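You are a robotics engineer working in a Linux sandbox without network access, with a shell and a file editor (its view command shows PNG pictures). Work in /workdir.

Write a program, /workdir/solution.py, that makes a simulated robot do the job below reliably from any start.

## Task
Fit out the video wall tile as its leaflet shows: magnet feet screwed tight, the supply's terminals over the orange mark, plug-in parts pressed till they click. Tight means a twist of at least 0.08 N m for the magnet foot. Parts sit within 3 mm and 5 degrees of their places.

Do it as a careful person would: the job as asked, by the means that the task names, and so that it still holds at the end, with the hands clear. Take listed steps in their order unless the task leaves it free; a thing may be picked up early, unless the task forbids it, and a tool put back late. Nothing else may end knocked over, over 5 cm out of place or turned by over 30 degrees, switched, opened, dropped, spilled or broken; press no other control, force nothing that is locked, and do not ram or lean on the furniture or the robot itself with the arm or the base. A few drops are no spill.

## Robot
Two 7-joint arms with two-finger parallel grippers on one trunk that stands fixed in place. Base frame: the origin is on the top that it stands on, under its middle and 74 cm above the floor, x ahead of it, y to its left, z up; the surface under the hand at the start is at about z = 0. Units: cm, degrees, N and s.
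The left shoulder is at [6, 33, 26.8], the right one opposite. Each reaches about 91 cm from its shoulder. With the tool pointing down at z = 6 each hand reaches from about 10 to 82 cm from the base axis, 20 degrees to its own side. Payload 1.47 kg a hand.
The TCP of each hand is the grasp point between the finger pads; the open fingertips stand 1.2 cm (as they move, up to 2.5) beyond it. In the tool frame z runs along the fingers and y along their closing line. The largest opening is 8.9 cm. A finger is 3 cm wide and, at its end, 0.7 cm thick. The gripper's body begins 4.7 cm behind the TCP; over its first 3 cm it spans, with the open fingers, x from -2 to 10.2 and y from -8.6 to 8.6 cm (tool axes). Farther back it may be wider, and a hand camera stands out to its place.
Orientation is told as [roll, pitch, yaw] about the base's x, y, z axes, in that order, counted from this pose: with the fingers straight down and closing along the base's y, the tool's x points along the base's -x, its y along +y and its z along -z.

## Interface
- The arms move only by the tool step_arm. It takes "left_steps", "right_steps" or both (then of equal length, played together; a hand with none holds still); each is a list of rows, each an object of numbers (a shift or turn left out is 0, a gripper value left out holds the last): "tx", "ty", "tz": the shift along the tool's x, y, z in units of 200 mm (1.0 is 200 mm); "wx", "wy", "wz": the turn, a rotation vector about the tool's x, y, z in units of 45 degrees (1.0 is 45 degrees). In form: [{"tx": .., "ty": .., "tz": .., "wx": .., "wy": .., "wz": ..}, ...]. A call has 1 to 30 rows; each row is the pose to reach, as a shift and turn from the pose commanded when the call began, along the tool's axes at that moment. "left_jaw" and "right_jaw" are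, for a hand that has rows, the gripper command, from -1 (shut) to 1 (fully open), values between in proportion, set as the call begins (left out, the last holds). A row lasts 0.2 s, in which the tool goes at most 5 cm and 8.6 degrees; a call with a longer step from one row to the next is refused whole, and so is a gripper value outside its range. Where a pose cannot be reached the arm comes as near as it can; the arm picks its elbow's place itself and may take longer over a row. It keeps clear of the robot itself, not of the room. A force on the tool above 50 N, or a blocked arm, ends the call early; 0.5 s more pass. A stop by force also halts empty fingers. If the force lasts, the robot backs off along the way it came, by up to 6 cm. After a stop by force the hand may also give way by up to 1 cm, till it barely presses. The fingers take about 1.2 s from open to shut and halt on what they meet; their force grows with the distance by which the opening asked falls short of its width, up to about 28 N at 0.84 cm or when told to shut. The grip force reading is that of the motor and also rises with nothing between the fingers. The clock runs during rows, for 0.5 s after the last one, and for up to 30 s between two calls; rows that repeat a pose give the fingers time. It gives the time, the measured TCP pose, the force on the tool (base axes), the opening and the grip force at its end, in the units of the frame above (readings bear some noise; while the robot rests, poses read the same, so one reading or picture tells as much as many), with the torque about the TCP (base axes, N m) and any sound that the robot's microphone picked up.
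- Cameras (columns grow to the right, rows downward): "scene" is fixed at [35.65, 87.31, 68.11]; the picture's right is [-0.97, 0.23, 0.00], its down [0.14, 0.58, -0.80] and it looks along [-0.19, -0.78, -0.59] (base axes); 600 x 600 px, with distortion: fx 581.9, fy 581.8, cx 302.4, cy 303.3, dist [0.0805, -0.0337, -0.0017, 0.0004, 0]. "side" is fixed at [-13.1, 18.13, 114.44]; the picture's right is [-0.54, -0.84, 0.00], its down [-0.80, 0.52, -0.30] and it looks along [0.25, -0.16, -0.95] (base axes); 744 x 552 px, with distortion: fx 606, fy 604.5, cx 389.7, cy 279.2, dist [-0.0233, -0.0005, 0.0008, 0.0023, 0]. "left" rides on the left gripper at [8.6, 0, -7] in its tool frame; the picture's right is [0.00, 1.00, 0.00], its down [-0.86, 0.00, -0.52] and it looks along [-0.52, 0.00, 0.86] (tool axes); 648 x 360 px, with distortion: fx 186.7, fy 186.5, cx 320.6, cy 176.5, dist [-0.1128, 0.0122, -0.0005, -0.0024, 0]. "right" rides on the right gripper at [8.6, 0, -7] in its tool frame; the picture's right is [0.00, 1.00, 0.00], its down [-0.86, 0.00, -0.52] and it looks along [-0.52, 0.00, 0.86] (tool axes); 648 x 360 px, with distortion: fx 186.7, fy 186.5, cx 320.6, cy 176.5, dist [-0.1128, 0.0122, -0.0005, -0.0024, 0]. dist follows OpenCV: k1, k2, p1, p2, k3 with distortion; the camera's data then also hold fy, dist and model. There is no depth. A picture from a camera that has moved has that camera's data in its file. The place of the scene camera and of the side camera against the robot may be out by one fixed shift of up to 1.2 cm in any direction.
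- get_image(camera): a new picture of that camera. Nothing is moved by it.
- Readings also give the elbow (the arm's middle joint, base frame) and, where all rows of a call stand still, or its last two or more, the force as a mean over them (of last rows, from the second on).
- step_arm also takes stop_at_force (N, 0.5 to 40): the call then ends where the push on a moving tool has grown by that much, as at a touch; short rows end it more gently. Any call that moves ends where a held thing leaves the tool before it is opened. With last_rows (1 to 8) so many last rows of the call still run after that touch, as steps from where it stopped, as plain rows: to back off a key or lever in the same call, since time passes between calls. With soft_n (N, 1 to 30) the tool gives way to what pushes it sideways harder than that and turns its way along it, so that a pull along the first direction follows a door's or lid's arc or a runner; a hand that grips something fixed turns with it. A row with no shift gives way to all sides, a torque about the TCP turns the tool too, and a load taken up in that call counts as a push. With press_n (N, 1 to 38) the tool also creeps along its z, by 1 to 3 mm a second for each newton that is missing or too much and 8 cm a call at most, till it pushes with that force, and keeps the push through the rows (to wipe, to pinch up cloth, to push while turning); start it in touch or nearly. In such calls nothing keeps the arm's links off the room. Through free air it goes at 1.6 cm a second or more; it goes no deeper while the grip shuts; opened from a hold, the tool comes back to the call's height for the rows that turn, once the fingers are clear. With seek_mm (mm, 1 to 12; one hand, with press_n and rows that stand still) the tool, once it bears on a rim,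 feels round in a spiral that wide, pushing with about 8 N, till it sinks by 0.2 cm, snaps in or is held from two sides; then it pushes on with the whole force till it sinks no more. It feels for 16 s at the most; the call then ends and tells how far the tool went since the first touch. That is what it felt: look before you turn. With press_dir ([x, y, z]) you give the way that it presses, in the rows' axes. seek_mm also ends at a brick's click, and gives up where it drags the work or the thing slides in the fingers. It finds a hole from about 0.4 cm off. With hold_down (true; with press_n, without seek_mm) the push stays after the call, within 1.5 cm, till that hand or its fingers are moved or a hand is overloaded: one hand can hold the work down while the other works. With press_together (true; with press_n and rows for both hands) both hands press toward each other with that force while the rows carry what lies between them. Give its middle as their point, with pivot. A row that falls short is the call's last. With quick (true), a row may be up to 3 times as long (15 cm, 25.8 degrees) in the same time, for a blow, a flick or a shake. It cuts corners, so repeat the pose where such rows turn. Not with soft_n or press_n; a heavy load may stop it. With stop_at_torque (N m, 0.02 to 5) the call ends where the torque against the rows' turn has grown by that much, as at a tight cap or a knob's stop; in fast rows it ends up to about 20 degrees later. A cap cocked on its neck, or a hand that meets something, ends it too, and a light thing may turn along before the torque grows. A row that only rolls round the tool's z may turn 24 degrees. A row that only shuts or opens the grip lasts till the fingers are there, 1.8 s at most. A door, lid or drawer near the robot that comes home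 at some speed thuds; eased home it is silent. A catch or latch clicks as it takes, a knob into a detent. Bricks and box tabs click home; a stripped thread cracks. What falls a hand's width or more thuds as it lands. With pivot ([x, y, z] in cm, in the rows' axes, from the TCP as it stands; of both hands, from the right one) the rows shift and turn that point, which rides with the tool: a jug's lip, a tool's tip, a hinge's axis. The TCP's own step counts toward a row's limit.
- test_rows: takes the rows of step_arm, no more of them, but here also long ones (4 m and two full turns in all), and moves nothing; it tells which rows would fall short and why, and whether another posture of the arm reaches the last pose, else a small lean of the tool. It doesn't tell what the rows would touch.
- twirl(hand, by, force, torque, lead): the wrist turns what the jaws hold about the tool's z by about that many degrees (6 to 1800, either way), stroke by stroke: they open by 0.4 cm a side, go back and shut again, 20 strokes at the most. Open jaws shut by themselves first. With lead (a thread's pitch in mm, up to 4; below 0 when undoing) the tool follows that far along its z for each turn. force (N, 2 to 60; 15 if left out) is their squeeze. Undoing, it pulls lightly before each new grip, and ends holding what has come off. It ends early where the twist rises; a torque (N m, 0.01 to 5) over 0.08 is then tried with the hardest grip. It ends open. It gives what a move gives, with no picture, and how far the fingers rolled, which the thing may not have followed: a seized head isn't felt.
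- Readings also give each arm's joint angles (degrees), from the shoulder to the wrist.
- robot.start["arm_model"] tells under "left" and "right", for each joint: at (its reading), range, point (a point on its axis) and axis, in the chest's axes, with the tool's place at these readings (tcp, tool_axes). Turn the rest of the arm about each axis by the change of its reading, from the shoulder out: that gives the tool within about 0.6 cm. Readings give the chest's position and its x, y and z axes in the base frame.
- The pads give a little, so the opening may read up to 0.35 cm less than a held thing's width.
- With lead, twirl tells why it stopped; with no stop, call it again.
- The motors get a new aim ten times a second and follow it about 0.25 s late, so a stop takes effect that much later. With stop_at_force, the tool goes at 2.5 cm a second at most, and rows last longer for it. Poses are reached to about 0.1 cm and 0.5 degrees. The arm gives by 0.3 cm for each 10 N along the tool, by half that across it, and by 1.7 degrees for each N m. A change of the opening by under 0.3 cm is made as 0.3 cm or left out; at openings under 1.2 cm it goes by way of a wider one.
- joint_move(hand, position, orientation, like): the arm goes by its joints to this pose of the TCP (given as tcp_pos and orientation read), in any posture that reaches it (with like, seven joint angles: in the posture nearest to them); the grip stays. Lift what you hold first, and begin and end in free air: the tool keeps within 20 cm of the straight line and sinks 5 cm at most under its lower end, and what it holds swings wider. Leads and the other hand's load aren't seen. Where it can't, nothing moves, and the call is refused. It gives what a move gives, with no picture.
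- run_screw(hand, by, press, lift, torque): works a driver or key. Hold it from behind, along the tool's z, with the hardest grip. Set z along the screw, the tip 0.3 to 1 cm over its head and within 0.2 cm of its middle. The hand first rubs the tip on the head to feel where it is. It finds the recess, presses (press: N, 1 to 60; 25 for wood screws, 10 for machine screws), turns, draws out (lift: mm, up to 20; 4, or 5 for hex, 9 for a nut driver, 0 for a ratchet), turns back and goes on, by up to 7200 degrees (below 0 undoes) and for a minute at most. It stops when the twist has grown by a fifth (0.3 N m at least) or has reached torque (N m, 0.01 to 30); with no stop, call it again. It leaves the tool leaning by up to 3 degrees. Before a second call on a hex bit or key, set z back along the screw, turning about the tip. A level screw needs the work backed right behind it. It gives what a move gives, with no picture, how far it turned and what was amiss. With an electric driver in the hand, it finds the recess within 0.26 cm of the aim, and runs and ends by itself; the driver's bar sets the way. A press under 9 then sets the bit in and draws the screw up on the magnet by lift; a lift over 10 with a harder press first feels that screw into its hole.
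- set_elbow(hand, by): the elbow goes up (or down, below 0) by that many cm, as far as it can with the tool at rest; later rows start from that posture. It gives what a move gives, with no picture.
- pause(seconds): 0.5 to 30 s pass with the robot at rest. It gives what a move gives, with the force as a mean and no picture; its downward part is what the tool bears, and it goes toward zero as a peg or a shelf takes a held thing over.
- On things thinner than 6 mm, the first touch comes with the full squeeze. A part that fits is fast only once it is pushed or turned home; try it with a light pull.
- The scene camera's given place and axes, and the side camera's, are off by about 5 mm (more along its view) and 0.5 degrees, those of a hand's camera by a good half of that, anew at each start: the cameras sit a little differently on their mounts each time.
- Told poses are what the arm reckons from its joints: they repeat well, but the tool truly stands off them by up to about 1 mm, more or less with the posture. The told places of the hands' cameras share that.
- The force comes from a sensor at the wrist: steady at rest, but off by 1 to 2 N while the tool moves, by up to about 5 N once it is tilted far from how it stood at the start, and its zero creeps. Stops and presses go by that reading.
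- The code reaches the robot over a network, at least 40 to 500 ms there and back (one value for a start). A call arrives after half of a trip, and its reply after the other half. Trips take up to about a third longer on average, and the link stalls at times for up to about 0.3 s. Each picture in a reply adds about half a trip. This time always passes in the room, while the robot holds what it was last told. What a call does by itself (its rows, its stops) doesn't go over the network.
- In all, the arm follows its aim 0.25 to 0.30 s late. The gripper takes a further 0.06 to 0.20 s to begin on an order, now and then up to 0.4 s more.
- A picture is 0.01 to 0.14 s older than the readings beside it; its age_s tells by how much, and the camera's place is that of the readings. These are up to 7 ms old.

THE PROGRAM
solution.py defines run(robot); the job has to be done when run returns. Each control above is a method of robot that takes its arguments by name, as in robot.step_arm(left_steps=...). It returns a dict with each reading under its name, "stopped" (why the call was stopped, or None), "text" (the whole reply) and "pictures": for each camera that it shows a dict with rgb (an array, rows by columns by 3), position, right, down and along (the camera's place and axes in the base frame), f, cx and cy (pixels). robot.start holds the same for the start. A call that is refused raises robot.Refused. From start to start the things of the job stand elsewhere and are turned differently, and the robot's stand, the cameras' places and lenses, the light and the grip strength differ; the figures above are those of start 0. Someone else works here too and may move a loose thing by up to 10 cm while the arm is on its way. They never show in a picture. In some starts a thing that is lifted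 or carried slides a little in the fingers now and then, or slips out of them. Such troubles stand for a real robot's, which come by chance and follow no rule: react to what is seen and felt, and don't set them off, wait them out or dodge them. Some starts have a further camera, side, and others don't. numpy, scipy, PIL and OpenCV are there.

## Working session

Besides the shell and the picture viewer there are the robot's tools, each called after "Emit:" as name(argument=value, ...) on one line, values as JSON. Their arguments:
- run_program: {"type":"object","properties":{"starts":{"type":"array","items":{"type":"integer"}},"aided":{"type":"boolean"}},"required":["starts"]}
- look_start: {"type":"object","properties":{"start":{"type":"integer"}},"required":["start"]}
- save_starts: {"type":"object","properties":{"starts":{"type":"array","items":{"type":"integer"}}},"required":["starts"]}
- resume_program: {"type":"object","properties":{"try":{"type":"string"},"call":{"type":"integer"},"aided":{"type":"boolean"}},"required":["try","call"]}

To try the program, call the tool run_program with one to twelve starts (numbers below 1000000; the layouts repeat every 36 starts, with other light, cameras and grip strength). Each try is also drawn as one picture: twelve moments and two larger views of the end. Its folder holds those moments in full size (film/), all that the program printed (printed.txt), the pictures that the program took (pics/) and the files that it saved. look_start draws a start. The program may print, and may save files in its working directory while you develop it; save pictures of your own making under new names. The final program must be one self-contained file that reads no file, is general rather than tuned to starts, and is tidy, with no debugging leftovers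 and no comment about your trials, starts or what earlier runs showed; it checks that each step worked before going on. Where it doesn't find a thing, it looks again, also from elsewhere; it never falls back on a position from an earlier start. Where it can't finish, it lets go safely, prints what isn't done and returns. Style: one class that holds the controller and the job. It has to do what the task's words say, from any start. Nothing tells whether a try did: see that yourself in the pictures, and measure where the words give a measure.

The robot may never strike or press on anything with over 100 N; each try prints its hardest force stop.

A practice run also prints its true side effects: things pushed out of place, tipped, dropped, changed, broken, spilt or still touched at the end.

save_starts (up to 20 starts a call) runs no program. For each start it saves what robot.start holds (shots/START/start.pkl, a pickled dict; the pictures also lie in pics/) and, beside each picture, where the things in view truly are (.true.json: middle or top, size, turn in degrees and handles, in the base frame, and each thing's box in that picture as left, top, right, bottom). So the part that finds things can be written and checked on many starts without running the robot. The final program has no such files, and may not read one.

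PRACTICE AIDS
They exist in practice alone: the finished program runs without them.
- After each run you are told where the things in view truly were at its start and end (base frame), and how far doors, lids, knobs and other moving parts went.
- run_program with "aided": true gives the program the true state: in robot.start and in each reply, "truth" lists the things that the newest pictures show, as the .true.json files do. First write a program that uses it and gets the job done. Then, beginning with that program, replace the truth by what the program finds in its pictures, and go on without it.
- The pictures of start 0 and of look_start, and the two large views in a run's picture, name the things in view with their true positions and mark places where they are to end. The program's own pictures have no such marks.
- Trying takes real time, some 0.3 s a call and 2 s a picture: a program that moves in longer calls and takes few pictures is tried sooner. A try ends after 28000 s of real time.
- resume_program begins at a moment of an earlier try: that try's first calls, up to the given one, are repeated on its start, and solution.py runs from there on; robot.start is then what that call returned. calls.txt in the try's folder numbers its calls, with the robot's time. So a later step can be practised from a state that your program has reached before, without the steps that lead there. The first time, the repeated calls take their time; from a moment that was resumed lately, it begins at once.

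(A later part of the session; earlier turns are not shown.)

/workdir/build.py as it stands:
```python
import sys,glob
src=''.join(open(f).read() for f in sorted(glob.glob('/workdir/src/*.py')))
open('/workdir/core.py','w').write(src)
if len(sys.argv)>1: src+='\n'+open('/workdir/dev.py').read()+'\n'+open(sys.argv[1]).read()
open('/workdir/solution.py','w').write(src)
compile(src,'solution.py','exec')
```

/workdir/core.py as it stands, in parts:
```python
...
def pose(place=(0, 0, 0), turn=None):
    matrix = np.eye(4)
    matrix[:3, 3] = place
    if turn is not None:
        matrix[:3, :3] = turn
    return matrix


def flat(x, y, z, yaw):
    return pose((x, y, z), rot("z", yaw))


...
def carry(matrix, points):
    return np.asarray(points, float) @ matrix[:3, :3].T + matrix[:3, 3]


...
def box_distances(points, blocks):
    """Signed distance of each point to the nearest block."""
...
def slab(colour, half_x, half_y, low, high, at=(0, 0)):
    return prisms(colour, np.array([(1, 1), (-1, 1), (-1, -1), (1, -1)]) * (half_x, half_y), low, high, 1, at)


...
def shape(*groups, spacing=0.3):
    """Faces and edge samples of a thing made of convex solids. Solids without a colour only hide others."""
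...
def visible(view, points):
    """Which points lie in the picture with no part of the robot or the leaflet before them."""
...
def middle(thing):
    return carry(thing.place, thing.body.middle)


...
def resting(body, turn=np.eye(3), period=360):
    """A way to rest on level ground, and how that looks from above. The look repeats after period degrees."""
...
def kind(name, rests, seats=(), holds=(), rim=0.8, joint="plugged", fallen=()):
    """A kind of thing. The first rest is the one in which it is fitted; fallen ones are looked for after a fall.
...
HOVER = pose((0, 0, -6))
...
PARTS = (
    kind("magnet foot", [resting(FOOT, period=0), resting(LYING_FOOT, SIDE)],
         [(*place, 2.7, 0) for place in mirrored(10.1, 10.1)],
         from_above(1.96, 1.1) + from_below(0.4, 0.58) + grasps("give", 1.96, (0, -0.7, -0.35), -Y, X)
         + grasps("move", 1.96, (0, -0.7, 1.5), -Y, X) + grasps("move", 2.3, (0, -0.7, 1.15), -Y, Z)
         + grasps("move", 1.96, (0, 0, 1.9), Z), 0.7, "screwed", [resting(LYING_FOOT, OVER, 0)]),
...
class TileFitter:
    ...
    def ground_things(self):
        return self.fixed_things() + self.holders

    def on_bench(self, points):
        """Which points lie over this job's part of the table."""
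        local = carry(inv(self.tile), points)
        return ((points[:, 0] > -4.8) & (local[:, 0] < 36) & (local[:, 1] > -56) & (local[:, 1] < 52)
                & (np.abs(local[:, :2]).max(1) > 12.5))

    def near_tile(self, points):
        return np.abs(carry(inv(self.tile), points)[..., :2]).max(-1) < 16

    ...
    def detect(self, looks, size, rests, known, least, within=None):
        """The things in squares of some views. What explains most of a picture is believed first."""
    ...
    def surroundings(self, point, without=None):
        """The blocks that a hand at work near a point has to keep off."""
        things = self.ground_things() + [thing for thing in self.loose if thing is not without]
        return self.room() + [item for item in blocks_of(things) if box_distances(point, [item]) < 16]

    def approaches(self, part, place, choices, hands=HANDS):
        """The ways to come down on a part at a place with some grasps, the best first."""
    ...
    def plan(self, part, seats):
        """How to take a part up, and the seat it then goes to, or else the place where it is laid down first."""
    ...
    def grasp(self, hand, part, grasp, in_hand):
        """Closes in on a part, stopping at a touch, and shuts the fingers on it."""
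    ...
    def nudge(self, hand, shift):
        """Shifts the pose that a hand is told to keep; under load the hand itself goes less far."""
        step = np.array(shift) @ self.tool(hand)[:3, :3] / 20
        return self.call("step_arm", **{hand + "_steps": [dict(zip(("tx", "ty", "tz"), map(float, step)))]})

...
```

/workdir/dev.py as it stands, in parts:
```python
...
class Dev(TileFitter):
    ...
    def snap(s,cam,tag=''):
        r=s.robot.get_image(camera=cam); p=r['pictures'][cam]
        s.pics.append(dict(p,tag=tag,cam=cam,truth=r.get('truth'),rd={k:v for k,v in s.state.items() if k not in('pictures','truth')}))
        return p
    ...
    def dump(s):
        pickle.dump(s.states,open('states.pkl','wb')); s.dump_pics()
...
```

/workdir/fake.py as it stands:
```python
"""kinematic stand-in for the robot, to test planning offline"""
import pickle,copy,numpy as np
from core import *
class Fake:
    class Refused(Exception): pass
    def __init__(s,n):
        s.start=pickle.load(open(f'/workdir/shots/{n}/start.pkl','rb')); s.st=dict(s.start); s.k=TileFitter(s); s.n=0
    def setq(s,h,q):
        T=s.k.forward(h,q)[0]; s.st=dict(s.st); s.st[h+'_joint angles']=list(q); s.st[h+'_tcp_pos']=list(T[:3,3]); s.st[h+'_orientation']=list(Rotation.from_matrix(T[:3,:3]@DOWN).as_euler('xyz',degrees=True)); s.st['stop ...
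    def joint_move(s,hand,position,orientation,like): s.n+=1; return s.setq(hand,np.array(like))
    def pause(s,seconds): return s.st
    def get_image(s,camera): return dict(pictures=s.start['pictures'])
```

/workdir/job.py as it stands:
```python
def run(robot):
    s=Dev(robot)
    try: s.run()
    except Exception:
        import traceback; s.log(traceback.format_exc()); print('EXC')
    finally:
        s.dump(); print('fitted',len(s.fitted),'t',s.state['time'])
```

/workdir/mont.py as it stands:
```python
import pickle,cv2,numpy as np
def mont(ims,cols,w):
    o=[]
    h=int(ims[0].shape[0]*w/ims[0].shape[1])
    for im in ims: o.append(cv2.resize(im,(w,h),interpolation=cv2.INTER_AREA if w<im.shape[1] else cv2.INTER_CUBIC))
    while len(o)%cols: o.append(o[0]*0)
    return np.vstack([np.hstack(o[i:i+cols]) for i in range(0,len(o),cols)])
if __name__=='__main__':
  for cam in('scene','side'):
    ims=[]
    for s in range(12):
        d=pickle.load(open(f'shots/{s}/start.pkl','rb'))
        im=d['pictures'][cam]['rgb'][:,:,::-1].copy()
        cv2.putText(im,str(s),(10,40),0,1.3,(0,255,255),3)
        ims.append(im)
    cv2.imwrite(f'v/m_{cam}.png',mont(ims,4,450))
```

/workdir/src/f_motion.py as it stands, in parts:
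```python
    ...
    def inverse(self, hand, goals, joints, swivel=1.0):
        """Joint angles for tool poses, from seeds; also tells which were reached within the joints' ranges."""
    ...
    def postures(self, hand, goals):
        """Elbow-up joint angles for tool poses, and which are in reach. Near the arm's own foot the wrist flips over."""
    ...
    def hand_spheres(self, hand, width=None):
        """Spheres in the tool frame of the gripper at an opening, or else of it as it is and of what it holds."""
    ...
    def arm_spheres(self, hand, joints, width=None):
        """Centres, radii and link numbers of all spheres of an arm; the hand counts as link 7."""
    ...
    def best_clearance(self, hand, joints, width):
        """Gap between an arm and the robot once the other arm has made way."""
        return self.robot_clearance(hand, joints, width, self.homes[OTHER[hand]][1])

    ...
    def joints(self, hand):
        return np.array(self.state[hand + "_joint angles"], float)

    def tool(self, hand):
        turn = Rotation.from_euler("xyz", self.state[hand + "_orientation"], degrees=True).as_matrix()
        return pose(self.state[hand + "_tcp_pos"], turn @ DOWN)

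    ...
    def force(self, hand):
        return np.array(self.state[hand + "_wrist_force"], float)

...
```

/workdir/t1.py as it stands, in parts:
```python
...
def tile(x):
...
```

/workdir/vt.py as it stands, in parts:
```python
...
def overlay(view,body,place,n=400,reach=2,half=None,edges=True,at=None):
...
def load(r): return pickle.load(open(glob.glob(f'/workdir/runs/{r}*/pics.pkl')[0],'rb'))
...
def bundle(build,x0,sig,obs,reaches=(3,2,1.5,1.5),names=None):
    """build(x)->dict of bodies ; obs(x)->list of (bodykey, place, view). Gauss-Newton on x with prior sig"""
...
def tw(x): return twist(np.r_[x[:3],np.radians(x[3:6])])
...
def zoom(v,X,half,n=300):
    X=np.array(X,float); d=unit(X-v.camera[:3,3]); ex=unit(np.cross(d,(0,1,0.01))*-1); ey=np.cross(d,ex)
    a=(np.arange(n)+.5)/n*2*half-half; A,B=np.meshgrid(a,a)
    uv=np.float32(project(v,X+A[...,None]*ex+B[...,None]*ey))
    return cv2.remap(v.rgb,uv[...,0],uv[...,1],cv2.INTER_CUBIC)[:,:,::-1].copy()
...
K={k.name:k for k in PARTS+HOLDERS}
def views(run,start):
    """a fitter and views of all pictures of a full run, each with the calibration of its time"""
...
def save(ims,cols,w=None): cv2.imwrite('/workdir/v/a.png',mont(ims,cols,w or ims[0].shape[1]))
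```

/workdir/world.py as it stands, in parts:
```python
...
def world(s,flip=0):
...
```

```bash
cd /workdir && export OMP_NUM_THREADS=1 OPENBLAS_NUM_THREADS=1 && cat > t20.py <<'E'
from vt import *
k,V=views('023',0); v=V[56]; b=K['power supply'].body; n,ih=v.p['held']['left']
ims=[overlay(v,b,v.tool@ih,520), overlay(V[57],b,v.p['tile']@K['power supply'].seats[0],520)]
ims.append(cv2.resize(v.rgb[:,:,::-1],(936,520))[:,208:728][::-1,::-1].copy())
save(ims,3)
E
python3 t20.py
```

```text
(no output)
```

View /workdir/v/a.png

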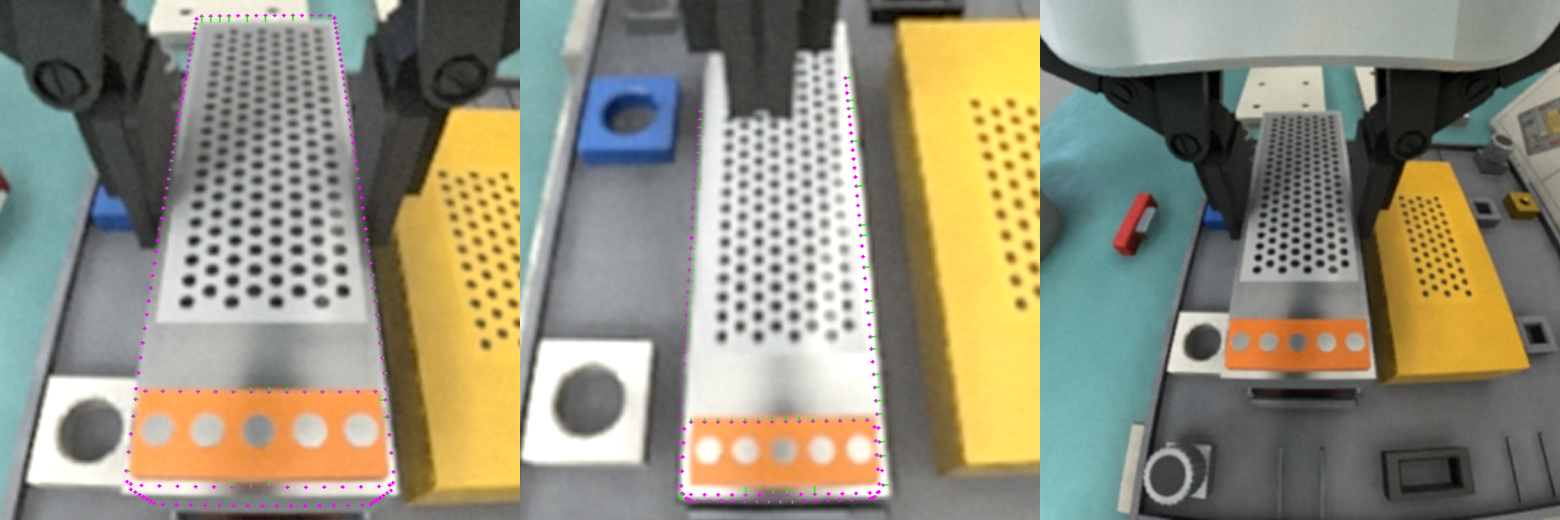

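```bash
cd /workdir && export OMP_NUM_THREADS=1 OPENBLAS_NUM_THREADS=1 && cat > t20.py <<'E'
from vt import *
O=[]
for run,st in(('023',0),('023',3)):
    k,V=views(run,st)
    for i,v in enumerate(V):
        for t in v.truth or []:
            if t['name']=='power supply' and t['tilt']<1.5 and np.linalg.norm(t['centre']-v.camera[:3,3])<23 and v.tag in('examine','take','sight') :
                P=flat(*t['centre'][:2],t['foot_top_z'][0],t['yaw'])
                if visible(v,carry(P,[(6.5,0,2.9),(3,0,2.5)])).all(): O.append((v,P)); print(run,st,i,v.tag,t['centre'],t['yaw'],t['foot_top_z'],t.get('size'))
def build(x): return {0:shape(slab("steel",x[0],x[1],0,x[2]-.01),slab("silver",x[0],x[1],x[2]-.01,x[2]),slab("orange",x[4],x[5],x[2],x[6],(x[3],0)),spacing=.31)}
obs=lambda x:[(0,P@tw(x[7+6*i:13+6*i]),v) for i,(v,P) in enumerate(O)]
x=bundle(build,[7,2.2,2.45,6.2,.62,2.05,2.9]+[0]*6*len(O),[.02,.02,.1,.2,.2,.1,.02]+[.05,.05,.05,.2,.2,.4]*len(O),obs)
print(x[:7]); print(x[7:].reshape(-1,6))
save([overlay(v,build(x)[0],P,380) for _,P,v in obs(x)][:8],4)
E
python3 t20.py
```

```text
023 0 53 examine [3.6, -16.5, 1.5] 55.0 [0.0, 2.9] [14.0, 4.4, 2.9]
023 0 54 examine [3.6, -16.5, 1.5] 55.0 [0.0, 2.9] [14.0, 4.4, 2.9]
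023 0 55 take [3.6, -16.5, 1.5] 55.0 [0.0, 2.9] [14.0, 4.4, 2.9]
023 0 56 sight [26.1, -4.0, 7.4] -90.0 [5.9, 8.9] [14.0, 4.4, 2.9]
023 0 58 examine [26.2, -4.0, 3.9] -90.0 [2.4, 5.3] [14.0, 4.4, 2.9]
023 0 68 examine [26.2, -4.0, 3.9] -90.0 [2.4, 5.3] [14.0, 4.4, 2.9]
023 0 69 examine [26.2, -4.0, 3.9] -90.0 [2.4, 5.3] [14.0, 4.4, 2.9]
023 0 70 examine [26.2, -4.0, 3.9] -90.0 [2.4, 5.3] [14.0, 4.4, 2.9]
023 0 82 examine [26.2, -4.0, 3.9] -90.0 [2.4, 5.3] [14.0, 4.4, 2.9]
023 0 83 examine [26.2, -4.0, 3.9] -90.0 [2.4, 5.3] [14.0, 4.4, 2.9]
023 0 84 examine [26.2, -4.0, 3.9] -90.0 [2.4, 5.3] [14.0, 4.4, 2.9]
023 0 85 take [26.2, -4.0, 3.9] -90.0 [2.4, 5.3] [14.0, 4.4, 2.9]
023 0 86 sight [26.1, -3.0, 7.3] -90.0 [5.8, 8.7] [14.0, 4.4, 2.9]
023 3 30 examine [20.3, -49.0, 1.5] -14.0 [0.0, 2.9] [14.0, 4.4, 2.9]
023 3 71 examine [20.3, -49.0, 1.5] -14.0 [0.0, 2.9] [14.0, 4.4, 2.9]
023 3 72 examine [20.3, -49.0, 1.5] -14.0 [0.0, 2.9] [14.0, 4.4, 2.9]
023 3 73 take [20.3, -49.0, 1.5] -14.0 [0.0, 2.9] [14.0, 4.4, 2.9]
023 3 74 sight [31.3, -18.9, 7.4] -90.0 [5.9, 8.9] [14.0, 4.4, 2.9]
023 3 79 sight [31.2, -19.0, 3.9] -90.0 [2.4, 5.3] [14.0, 4.4, 2.9]
023 3 91 sight [31.2, -19.1, 3.9] -90.0 [2.4, 5.3] [14.0, 4.4, 2.9]
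023 3 118 sight [31.2, -19.1, 3.9] -90.0 [2.4, 5.3] [14.0, 4.4, 2.9]
023 3 138 examine [31.2, -19.1, 3.9] -90.0 [2.4, 5.3] [14.0, 4.4, 2.9]
023 3 147 sight [31.2, -19.1, 3.9] -90.0 [2.4, 5.3] [14.0, 4.4, 2.9]
median res 0.171 support 0.97
[7.05 2.25 2.38 6.14 0.66 1.98 2.91]
[[-0.07 -0.1   0.08  0.05  0.05 -0.45]
 [-0.07 -0.04 -0.04  0.13 -0.03 -0.28]
 [-0.05  0.02  0.09  0.01  0.19 -0.49]
 [ 0.01  0.04 -0.01  0.16 -0.49  0.05]
 [ 0.02  0.12 -0.02 -0.06  0.03 -0.1 ]
 [-0.06  0.1   0.   -0.05  0.09 -0.11]
 [ 0.03  0.1   0.11  0.3  -0.26 -0.16]
 [-0.04  0.14 -0.04  0.02 -0.06 -0.37]
 [-0.05 -0.02  0.04  0.32 -0.14  0.35]
 [ 0.   -0.07  0.02  0.04  0.02  0.16]
 [ 0.06 -0.06  0.05  0.02 -0.14  0.15]
 [ 0.01 -0.05  0.03  0.02 -0.25  0.12]
 [-0.    0.02  0.02 -0.01  0.15  0.26]
 [-0.04 -0.02  0.04  0.02  0.05  0.07]
 [-0.04 -0.07  0.04  0.05  0.01  0.32]
 [-0.03 -0.02  0.   -0.09 -0.18  0.36]
 [-0.01 -0.04  0.    0.02 -0.07  0.27]
 [ 0.09  0.02  0.07 -0.01 -0.51  0.07]
 [ 0.05  0.07  0.03 -0.11 -0.13  0.11]
 [-0.04  0.01 -0.07  0.15 -0.05  0.2 ]
 [-0.02 -0.05  0.04  0.24  0.08  0.21]
 [-0.03  0.1   0.03  0.11 -0.02  0.14]
 [-0.01 -0.06 -0.02  0.    0.01  0.28]]
```

View /workdir/v/a.png

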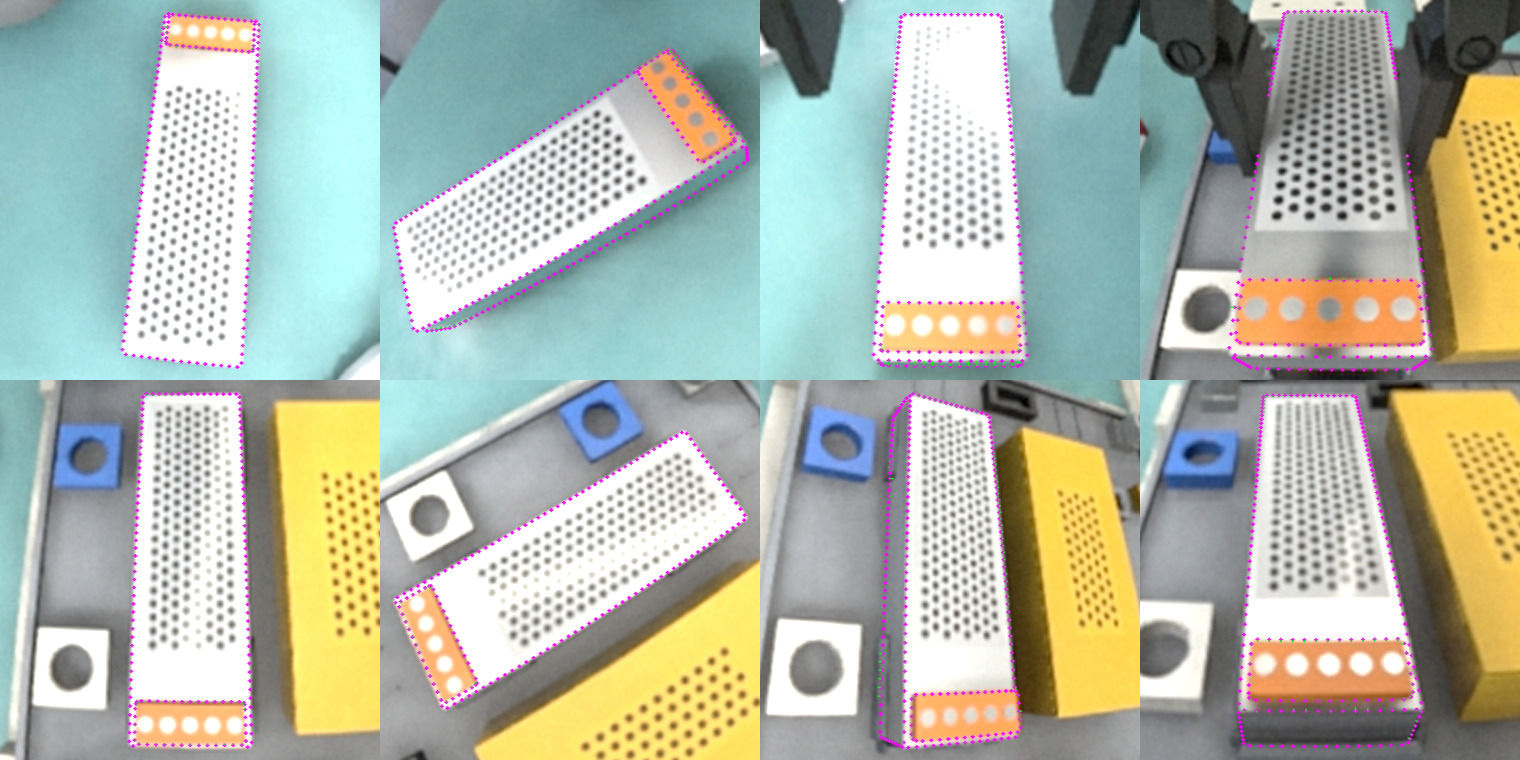

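```bash
cd /workdir && head -3 runs/023_start3/calls.txt | cut -c1-250; awk '{ if ($0 ~ / 21(2[1-9]|3[0-8])\.[0-9]/ || $0 ~ / 23(1[4-9]|2[0-5])\.[0-9]/) print}' runs/023_start3/calls.txt | cut -c1-200 | head -40; ls runs/023_start3
```

```text
1 0.1 s get_image
2 0.2 s get_image
3 3.9 s joint_move
1120 2121.1 s step_arm
1121 2121.9 s step_arm
1122 2122.7 s step_arm
1123 2123.5 s step_arm
1124 2124.3 s step_arm
1125 2125.1 s step_arm
1126 2125.9 s step_arm
1127 2126.7 s step_arm
1128 2127.5 s step_arm
1129 2128.3 s step_arm
1130 2129.1 s step_arm
1131 2129.9 s step_arm
1132 2130.7 s step_arm
1133 2131.5 s step_arm
1134 2132.3 s step_arm
1135 2133.1 s step_arm
1136 2133.9 s step_arm
1137 2134.7 s step_arm
1138 2135.5 s step_arm
1139 2136.8 s step_arm
1140 2137.6 s step_arm
1268 2314.4 s step_arm
1269 2315.2 s step_arm
1270 2316.0 s step_arm
1271 2316.8 s step_arm
1272 2317.6 s step_arm
1273 2318.4 s step_arm
1274 2319.2 s step_arm
1275 2320.0 s step_arm
1276 2320.8 s step_arm
1277 2321.6 s step_arm
1278 2322.4 s step_arm
1279 2323.2 s step_arm
1280 2324.3 s step_arm
1281 2325.1 s step_arm
calls.txt
film
film.png
log.txt
pics
pics.pkl
printed.txt
solution.py
states.pkl
```

```bash
cd /workdir && cat > job2.py <<'E'
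def run(robot):
    s=Dev(robot); h='left'; s.unloaded=np.zeros(3)
    try:
        print(s.tool(h)[:3,3],s.joints(h),s.force(h)); s.snap(h)
        for i in range(20):
            f=s.force(h); r=s.nudge(h,(*0.022*f[:2],-.2)); print(i,s.tool(h)[:3,3],s.force(h),np.array(r[h+'_moment']),r[h+'_width'],r.get('heard',''),r['stopped'] or '')
            if i in(8,15): s.snap(h)
            if r['stopped'] or r.get('heard'): break
        s.snap(h)
    finally: s.dump()
E
python3 build.py job2.py
```

```text
(no output)
```

Emit:
resume_program(try="023_start3", call=1120, aided=true)

```text
start 3: the program ran to its end; ended at 2137 s after 25 calls; force stops 0; side effects: tile pin is still touched; picture: runs/024_start3/film.png
truly, at the start (base frame, cm): power supply middle [20.3, -49.0, 1.5], turned -14.0 degrees; hub cover middle [38.3, -42.5, 1.5], turned 99.0 degrees; magnet foot middle [11.1, 20.0, 1.2], turned 120.0 degrees; magnet foot middle [8.8, -12.2, 1.2], turned 58.0 degrees; magnet foot middle [15.9, -28.1, 1.2], turned -113.0 degrees; magnet foot middle [20.0, -23.2, 1.2], turned 114.0 degrees; locating pin middle [18.8, 4.8, 0.7], turned -115.0 degrees; locating pin middle [42.5, 23.4, 0.7], turned -115.0 degrees; side lock middle [59.6, 9.0, 0.8], turned -88.0 degrees; side lock middle [11.8, -1.6, 0.8], turned -103.0 degrees; power inlet middle [52.3, -47.0, 1.4], turned -56.0 degrees; power outlet middle [22.3, -59.3, 1.4], turned 112.0 degrees; carrying handle middle [15.9, -14.4, 0.7], turned -96.0 degrees; hub board middle [64.7, -50.7, 0.9], turned -5.0 degrees; receiving card middle [50.5, -61.0, 0.8], turned 32.0 degrees; tile leaflet middle [62.4, -19.0, 13.3], turned -90.0 degrees
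truly, at the end (base frame, cm): power supply middle [31.2, -19.1, 3.9], turned -90.0 degrees; hub cover middle [37.9, -19.0, 3.9], turned 90.0 degrees; magnet foot middle [26.4, -9.0, 3.9], turned 69.0 degrees; magnet foot middle [46.6, -9.0, 3.9], turned -13.0 degrees; magnet foot middle [46.6, -29.2, 3.9], turned 61.0 degrees; magnet foot middle [26.4, -29.2, 3.9], turned 92.0 degrees; locating pin middle [47.3, -24.3, 4.4], turned -81.0 degrees; locating pin middle [47.1, -13.9, 4.1], turned -170.0 degrees; side lock middle [36.5, -29.3, 3.7], turned 90.0 degrees; side lock middle [36.5, -8.9, 3.7], turned -90.0 degrees; power inlet middle [26.3, -14.5, 4.0], turned 78.0 degrees; power outlet middle [26.3, -23.7, 4.0], turned -47.0 degrees; carrying handle middle [15.9, -14.5, 0.7], turned -97.0 degrees; hub board middle [37.9, -19.1, 3.4], turned 90.0 degrees; receiving card middle [37.9, -19.1, 4.1], turned 90.0 degrees; video wall tile middle [36.5, -19.1, 2.2], turned -90.0 degrees
[ 47.01 -24.16   8.28] [  52.7   59.5    3.5   50.2   -3.1   70.4 -124.4] [0.8 0.5 0.2]
0 [ 47.03 -24.19   8.27] [0.5 1.7 2. ] [-0.13  0.14  0.04] 0.0  
1 [ 47.01 -24.17   8.27] [1.  0.8 3.3] [-0.13  0.14  0.04] 0.0  
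2 [ 47.09 -24.24   8.26] [0.  1.3 6.2] [-0.03  0.16  0.05] 0.0  
3 [ 47.1  -24.24   8.25] [-0.5  1.   7.6] [-0.03  0.15  0.05] 0.0  
4 [ 47.1  -24.23   8.25] [ 0.4  1.  10. ] [-0.04  0.16  0.05] 0.0  
5 [ 47.11 -24.24   8.25] [-0.6  2.1 12.4] [0.   0.14 0.06] 0.0  
6 [ 47.14 -24.29   8.24] [-1.   2.8 14.7] [0.02 0.18 0.07] 0.0  
7 [ 47.14 -24.29   8.24] [-1.2  2.4 16.7] [0.06 0.16 0.07] 0.0  
8 [ 47.15 -24.27   8.23] [-1.9  2.2 18.8] [0.05 0.17 0.06] 0.0  
9 [ 47.15 -24.27   8.22] [-1.4  2.1 20.8] [0.05 0.12 0.06] 0.0  
10 [ 47.16 -24.27   8.22] [-0.3  2.  23. ] [0.03 0.14 0.07] 0.0  
11 [ 47.17 -24.27   8.21] [-1.4  2.1 25.3] [0.06 0.17 0.06] 0.0  
12 [ 47.18 -24.27   8.21] [-1.5  3.2 27.3] [0.04 0.16 0.07] 0.0  
13 [ 47.19 -24.25   8.2 ] [-1.4  1.9 27.7] [0.02 0.14 0.06] 0.0  
14 [ 47.22 -24.22   8.21] [-0.4  2.  29.7] [0.01 0.12 0.05] 0.0  
15 [ 47.24 -24.21   8.21] [-1.7  3.  32.3] [0.06 0.14 0.06] 0.0  
16 [ 47.27 -24.19   8.2 ] [-0.9  2.  33.5] [0.02 0.15 0.06] 0.0  
17 [ 47.3  -24.21   8.19] [-2.1  3.6 36.2] [0.04 0.18 0.07] 0.0  
18 [ 47.3  -24.2    8.31] [-0.5  1.1  1.5] [-0.02  0.14  0.03] 0.0  stopped in row 1 (left hand): the arm was blocked; the commanded pose is now the measured one
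```

```bash
cd /workdir && export OMP_NUM_THREADS=1 OPENBLAS_NUM_THREADS=1 && python3 build.py job.py && cat t16.py && cat > t21.py <<'E'
from vt import *
from world import *
for s,f in((1,1),(21,1),(12,0)):
    k=world(s,f)
    for p in k.loose:
        if p.kind.name in('locating pin',) or s==12 and p.kind.name=='magnet foot':
            loose=k.loose; k.loose=[x for x in loose if x.kind is p.kind or PARTS.index(x.kind)>PARTS.index(p.kind)] if 0 else [x for x in loose if [x.kind is q for q in PARTS].index(True)>=[p.kind is q for q in PARTS].index(True)]
            W=k.approaches(p,p.place,p.kind.grasps)
            print(s,p.kind.name,middle(p),p.t['yaw'],p.t['tilt'],len(W),[(w.hand[0],w.grasp.use,w.grasp.width,round(w.cost,1)) for w in W[:4]])
            k.loose=loose
    print(k.tile[:3,3])
E
python3 t21.py
```

```text
from vt import *
from world import *
for s,name,xy in eval(sys.argv[1]):
    k=world(s); p=min([p for p in k.loose if name in p.kind.name],key=lambda p:np.linalg.norm(middle(p)[:2]-xy))
    near=[(getattr(getattr(t,'kind',None),'name','fix'),round(float(box_distances(middle(p),blocks_of([t]))),1)) for t in k.ground_things()+k.loose if t is not p]
    print(s,name,middle(p),'tilt',p.t['tilt'],'yaw',p.t['yaw'],[n for n in near if n[1]<4.5],'room',box_distances(middle(p),k.room()).round(1))
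    for use in('fit','give','move'):
        W=k.approaches(p,p.place,[g for g in p.kind.grasps if g.use==use]); print('   ',use,[(h,sum(w.hand==h for w in W),round(min([w.cost for w in W if w.hand==h],default=99),1)) for h in HANDS],end='')
    print('\n    seats',[[round(min([w.cost for w in k.approaches(p,k.tile@st,[g for g in p.kind.grasps if g.use=='fit'],[h])],default=99),1) for h in HANDS] for st in p.kind.seats],'free',[f[:2,3] for f in k.free_places(p)][::8 if p.rest.period else 1])
1 locating pin [  1.6  -22.2    0.62] -111.0 90 11 [('l', 'move', 2.9, np.float64(2.0)), ('l', 'move', 2.9, np.float64(2.1)), ('l', 'move', 2.9, np.float64(2.2)), ('l', 'move', 2.9, np.float64(2.2))]
1 locating pin [ 13.8  -26.7    0.62] 45.0 90 1 [('l', 'move', 1.24, np.float64(4.2))]
[ 31.5 -24.    0. ]
21 locating pin [12.7   6.4   0.62] 72.0 90 82 [('r', 'give', 0.54, np.float64(0.1)), ('r', 'move', 1.24, np.float64(1.0)), ('r', 'move', 1.24, np.float64(1.1)), ('r', 'move', 2.9, np.float64(1.4))]
21 locating pin [35.3  21.7   0.62] -70.0 90 0 []
[36.5  1.   0. ]
12 magnet foot [38.2  42.1   1.15] 168.0 0 380 [('l', 'fit', 1.96, np.float64(0.4)), ('l', 'move', 1.96, np.float64(0.4)), ('l', 'fit', 1.96, np.float64(0.4)), ('l', 'move', 1.96, np.float64(0.4))]
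12 magnet foot [21.75 35.1   0.98] -90.0 90 0 []
12 magnet foot [20.1  12.1   1.15] 179.0 0 636 [('r', 'fit', 1.96, np.float64(0.0)), ('r', 'move', 1.96, np.float64(0.0)), ('r', 'fit', 1.96, np.float64(0.0)), ('r', 'move', 1.96, np.float64(0.0))]
12 magnet foot [19.4  33.2   1.15] 101.0 0 140 [('r', 'fit', 1.96, np.float64(0.8)), ('r', 'move', 1.96, np.float64(0.8)), ('r', 'fit', 1.96, np.float64(0.8)), ('r', 'move', 1.96, np.float64(0.8))]
12 locating pin [19.1  16.3   0.62] 68.0 90 114 [('r', 'move', 1.24, np.float64(0.0)), ('r', 'move', 2.9, np.float64(0.0)), ('r', 'move', 2.9, np.float64(0.0)), ('r', 'give', 0.54, np.float64(0.0))]
12 locating pin [20.2   3.2   0.62] -165.0 90 103 [('r', 'move', 1.24, np.float64(0.3)), ('l', 'move', 1.24, np.float64(0.5)), ('r', 'move', 1.24, np.float64(0.8)), ('l', 'move', 1.24, np.float64(1.0))]
[36.5  1.   0. ]
```

```bash
cd /workdir && export OMP_NUM_THREADS=1 OPENBLAS_NUM_THREADS=1 && cat > t21.py <<'E'
from vt import *
from world import *
k=world(1,1)
k.loose=[x for x in k.loose if x.kind.name in('locating pin','carrying handle')]
p=min(k.loose,key=lambda p:np.linalg.norm(middle(p)[:2]-(13.8,-26.7)))
W=k.approaches(p,p.place,p.kind.grasps); w=W[0]; print((p.place@w.pose).round(2),w.joints,w.cost,w.opening)
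print([(x.kind.name,middle(x)) for x in k.loose])
try: pl=k.plan(p,p.kind.seats); print(pl.relay,pl.cost)
except Setback as e: print(e)
ims=[]
for s,c,half in((21,(35.3,21.7,.6),9),(1,(13.8,-26.7,.6),12),(12,(21.75,35.1,1),9)):
    st=pickle.load(open(f'shots/{s}/start.pkl','rb'))
    for cam in('scene','left','right'):
        P=st['pictures'][cam]; v=Record(rgb=P['rgb'],camera=pose(P['position'],np.column_stack([P['right'],P['down'],P['along']])),focal=np.array([P['f'],P['fy']]),centre=np.array([P['cx'],P['cy']]),lens=P['dist'])
        ims.append(zoom(v,c,half,300))
save(ims,3)
E
python3 t21.py
```

```text
[[ -0.5   -0.71  -0.5   14.64]
 [ -0.5    0.71  -0.5  -25.86]
 [  0.71   0.    -0.71   3.06]
 [  0.     0.     0.     1.  ]] [  68.96   27.11   -2.    115.67   72.58   44.26 -125.94] 4.181906551802861 2.74
[('locating pin', array([  1.6 , -22.2 ,   0.62])), ('locating pin', array([ 13.8 , -26.7 ,   0.62])), ('carrying handle', array([58.8 ,  7.25,  0.7 ]))]
[[ -0.     0.    -1.     7.45]
 [ -1.    -0.     0.   -14.  ]
 [  0.     1.     0.     0.62]
 [  0.     0.     0.     1.  ]] 12.068774966050553
```

View /workdir/v/a.png

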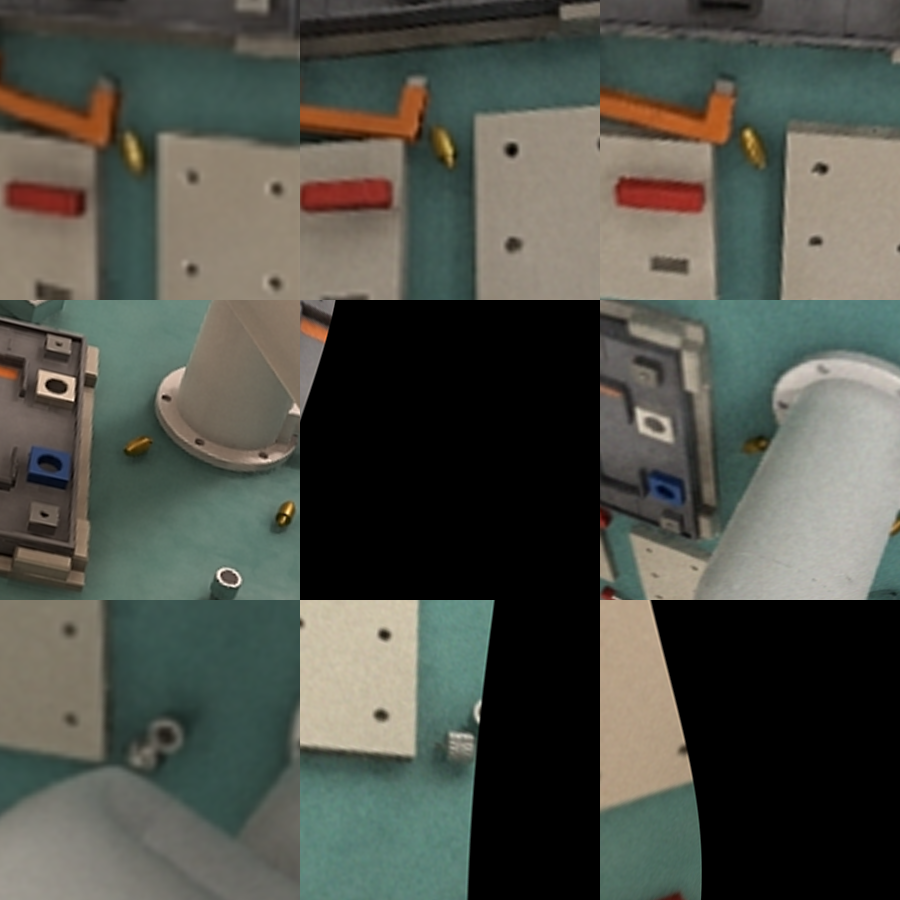

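```bash
cd /workdir && export OMP_NUM_THREADS=1 OPENBLAS_NUM_THREADS=1 && cat > t21.py <<'E'
from vt import *
from world import *
k=world(1,1)
k.loose=[x for x in k.loose if x.kind.name in('locating pin','carrying handle')]
p=min(k.loose,key=lambda p:np.linalg.norm(middle(p)[:2]-(13.8,-26.7)))
B=k.surroundings(p.place[:3,3],p)
for g in p.kind.grasps:
  for t in p.kind.turns:
    T=p.place@t@g.pose
    if T[2,2]<-.65 and abs(T[2,1])<.1 and (T[:2,2]@(.78,.63))<.1 and g.width<2:
        q,ok=k.postures('left',T); hi=k.inverse('left',T@HOVER,q)[0]; b=k.hand_spheres(None,g.width); c=carry(T,b[:,:3]); d=box_distances(c,B)-b[:,3]
        cs,r,l=k.arm_spheres('left',q,4); co,ro,lo=k.arm_spheres('right',k.homes['right'][1]); D=np.linalg.norm(cs[0][:,None]-co[0],axis=2)-r[:,None]-ro; i,j=np.unravel_index(D.argmin(),D.shape)
        print(g.use,T[:3,3],'z',T[:3,2],'x',T[:3,0],ok,q[0].round(),'things',d.min().round(2),'table',(c[:,2]-b[:,3]).min().round(2),'rob',k.best_clearance('left',np.vstack([q,hi]),4).round(1),l[i],cs[0][i].round(),lo[j])
E
python3 t21.py | sed 's/  */ /g; s/\. / /g; s/\.\]/]/g'
```

```text
give [ 15.44 -25.06 2.72] z [-0 -0 -1] x [ 0.71 0.71 -0 ] [ True] [ 81 37 -0 99 -0 44 126] things 0.96 table 0.14 rob [-0.5 0.6] 7 [ 13 -28 14] 0
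give [ 15.44 -25.06 2.72] z [-0 -0 -1] x [-0.71 -0.71 0 ] [ True] [ 81 37 -0 99 -0 44 -54] things 0.96 table 0.14 rob [-5.2 -4.7] 7 [ 9 -32 11] 0
move [ 13.8 -26.7 2.74] z [-0 -0 -1] x [ 0.71 0.71 -0 ] [ True] [ 83 40 -0 95 -0 45 128] things 2.27 table 0.14 rob [-2.8 -1.6] 7 [ 11 -30 14] 0
move [ 13.8 -26.7 2.74] z [-0 -0 -1] x [-0.71 -0.71 0 ] [ True] [ 83 40 -0 95 -0 45 -52] things 2.27 table 0.14 rob [-6.9 -6.1] 7 [ 7 -33 11] 0
move [ 13.06 -27.44 2.74] z [-0 -0 -1] x [ 0.71 0.71 -0 ] [ True] [ 83 41 -0 93 -0 46 128] things 2.99 table 0.14 rob [-3.8 -2.6] 7 [ 10 -30 14] 0
move [ 13.56 -26.94 3.04] z [-0.18 -0.18 -0.97] x [ 0.68 0.68 -0.26] [ True] [ 80 36 0 104 22 33 107] things 2.68 table 0.21 rob [-0.4 2.6] 7 [ 13 -28 15] 0
move [ 14.1 -26.4 3.15] z [-0.35 -0.35 -0.87] x [ 0.61 0.61 -0.5 ] [ True] [ 77 34 1 109 53 31 77] things -0.25 table 0.25 rob [2.1 5.1] 7 [ 11 -26 2] 0
move [ 14.64 -25.86 3.06] z [-0.5 -0.5 -0.71] x [ 0.5 0.5 -0.71] [ True] [ 71 35 1 110 78 40 52] things -2.55 table -0.15 rob [2.7 6.8] 7 [ 11 -26 2] 0
move [ 14.54 -25.96 2.74] z [-0 -0 -1] x [ 0.71 0.71 -0 ] [ True] [ 82 39 -0 97 -0 45 127] things 1.56 table 0.14 rob [-1.8 -0.6] 7 [ 12 -29 14] 0
move [ 14.54 -25.96 2.74] z [-0 -0 -1] x [-0.71 -0.71 0 ] [ True] [ 82 39 -0 97 -0 45 -53] things 1.56 table 0.14 rob [-6.3 -5.6] 7 [ 8 -32 11] 0
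move [ 13.06 -27.44 2.74] z [-0 -0 -1] x [-0.71 -0.71 0 ] [ True] [ 83 41 -0 93 -0 46 -52] things 2.99 table 0.14 rob [-7.1 -6.2] 7 [ 7 -34 11] 0
move [ 13.56 -26.94 3.04] z [-0.18 -0.18 -0.97] x [-0.68 -0.68 0.26] [ True] [ 80 36 0 104 22 33 -73] things 2.76 table 0.21 rob [-5.2 -2.7] 7 [ 9 -32 13] 0
move [ 14.1 -26.4 3.15] z [-0.35 -0.35 -0.87] x [-0.61 -0.61 0.5 ] [ True] [ 77 34 1 109 53 31 -103] things 2.19 table 0.25 rob [-2 2.3] 7 [ 11 -29 15] 0
move [ 14.64 -25.86 3.06] z [-0.5 -0.5 -0.71] x [-0.5 -0.5 0.71] [ True] [ 71 35 1 110 78 40 -128] things 1.24 table 0.27 rob [1.9 6.8] 7 [ 14 -26 15] 0
```

```bash
cd /workdir; for d in 023_start0 023_start3 024_start3; do ls -l --time-style=full-iso runs/$d | awk '{print $7,$9}' | grep -v "^ " | tr '\n' ' '; ls -l --time-style=full-iso runs/$d/pics | awk 'NR==2{print $7,$9} END{print $7,$9}'; done; nproc; free -g | head -2; df -h . | tail -1; du -sh runs
```

```text
00:00:00.000000000 calls.txt 05:40:10.145014666 film 00:00:00.000000000 film.png 05:39:43.837015848 log.txt 05:39:33.046590610 pics 05:39:43.897015845 pics.pkl 05:39:43.897015845 printed.txt 05:17:26.602716731 solution.py 05:39:43.841612319 states.pkl 00:00:00.000000000 000_left.json
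00:00:00.000000000 719_left.png
00:00:00.000000000 calls.txt 05:51:11.288984975 film 00:00:00.000000000 film.png 05:50:30.937319987 log.txt 05:50:27.370540858 pics 05:50:31.060986782 pics.pkl 05:50:31.064986781 printed.txt 05:17:26.281269978 solution.py 05:50:30.940986787 states.pkl 00:00:00.000000000 000_left.json
00:00:00.000000000 972_right.png
00:00:00.000000000 calls.txt 06:18:40.820910896 film 00:00:00.000000000 film.png 06:17:44.700358521 log.txt 06:17:45.189201075 pics 06:17:45.209755170 pics.pkl 06:17:44.700358521 printed.txt 05:53:31.748666015 solution.py 06:17:45.209431465 states.pkl 00:00:00.000000000 1172_right.json
00:00:00.000000000 1196_left.png
2
               total        used        free      shared  buff/cache   available
Mem:               3           0           3           0           0           3
/dev/vda        252G  2.7G   79G   4% /
1.1G	runs
```

```bash
cd /workdir && export OMP_NUM_THREADS=1 OPENBLAS_NUM_THREADS=1 && cat > t22.py <<'E'
from vt import *
made=K['power supply']
D=[]
for run,st in(('023',0),('023',3),('016',0),('016',1)):
    try: k,V=views(run,st)
    except Exception as e: print(run,st,'-'); continue
    for i,v in enumerate(V):
        for t in v.truth or []:
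            if t['name']=='power supply' and v.tag in('examine','survey') and np.linalg.norm(t['centre'][:2]-v.camera[:2,3])<16 and v.p.get('tile') is not None and visible(v,np.array([t['centre']]))[0]: D.append((k,v,t,i))
D=D[:14]
for top in('silver','white'):
    b=shape(slab("steel",7.03,2.23,0,2.39),slab(top,7.03,2.23,2.39,2.4),slab("orange",.66,1.98,2.4,2.9,(6.14,0))); r=resting(b); r.kind=made; o=[]
    for k,v,t,i in D:
        k.tile,k.leaflet,k.fitted,k.holders=v.p['tile'],v.p['leaflet'],v.fitted,v.holders
        F=k.detect([(v,t['centre'])],30,[r],k.ground_things(),.2,lambda p:k.on_bench(p)|k.near_tile(p))
        f=min(F,key=lambda f:np.linalg.norm(middle(f)-t['centre']),default=None)
        o.append(f'{i}:'+(f"{f.score:.2f}/{f.like:.2f}/{np.linalg.norm(middle(f)-t['centre']):.1f}" if f else '-')+'T'*(t['centre'][2]>3))
    print(top,*o)
E
python3 t22.py
```

```text
silver 5:0.90/0.81/0.2 53:0.90/0.75/0.3 54:0.89/0.81/0.1 58:0.69/0.64/1.1T 67:0.80/0.52/1.2T 68:0.68/0.63/1.0T 69:0.54/0.52/1.4T 70:0.48/0.54/0.5T 82:0.59/0.58/1.2T 83:0.73/0.35/1.5T 84:0.78/0.35/1.9T 88:0.71/0.36/1.9T 89:0.64/0.23/2.9T 90:0.85/0.61/1.7T
white 5:0.91/0.85/0.2 53:0.92/0.77/0.3 54:0.89/0.82/0.1 58:0.76/0.69/1.1T 67:0.78/0.63/1.0T 68:0.75/0.67/1.0T 69:0.59/0.21/7.3T 70:0.49/0.67/0.3T 82:0.55/0.53/1.3T 83:0.70/0.65/1.1T 84:0.61/0.32/1.9T 88:0.63/0.34/1.9T 89:0.56/0.61/1.0T 90:0.85/0.60/1.7T
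```

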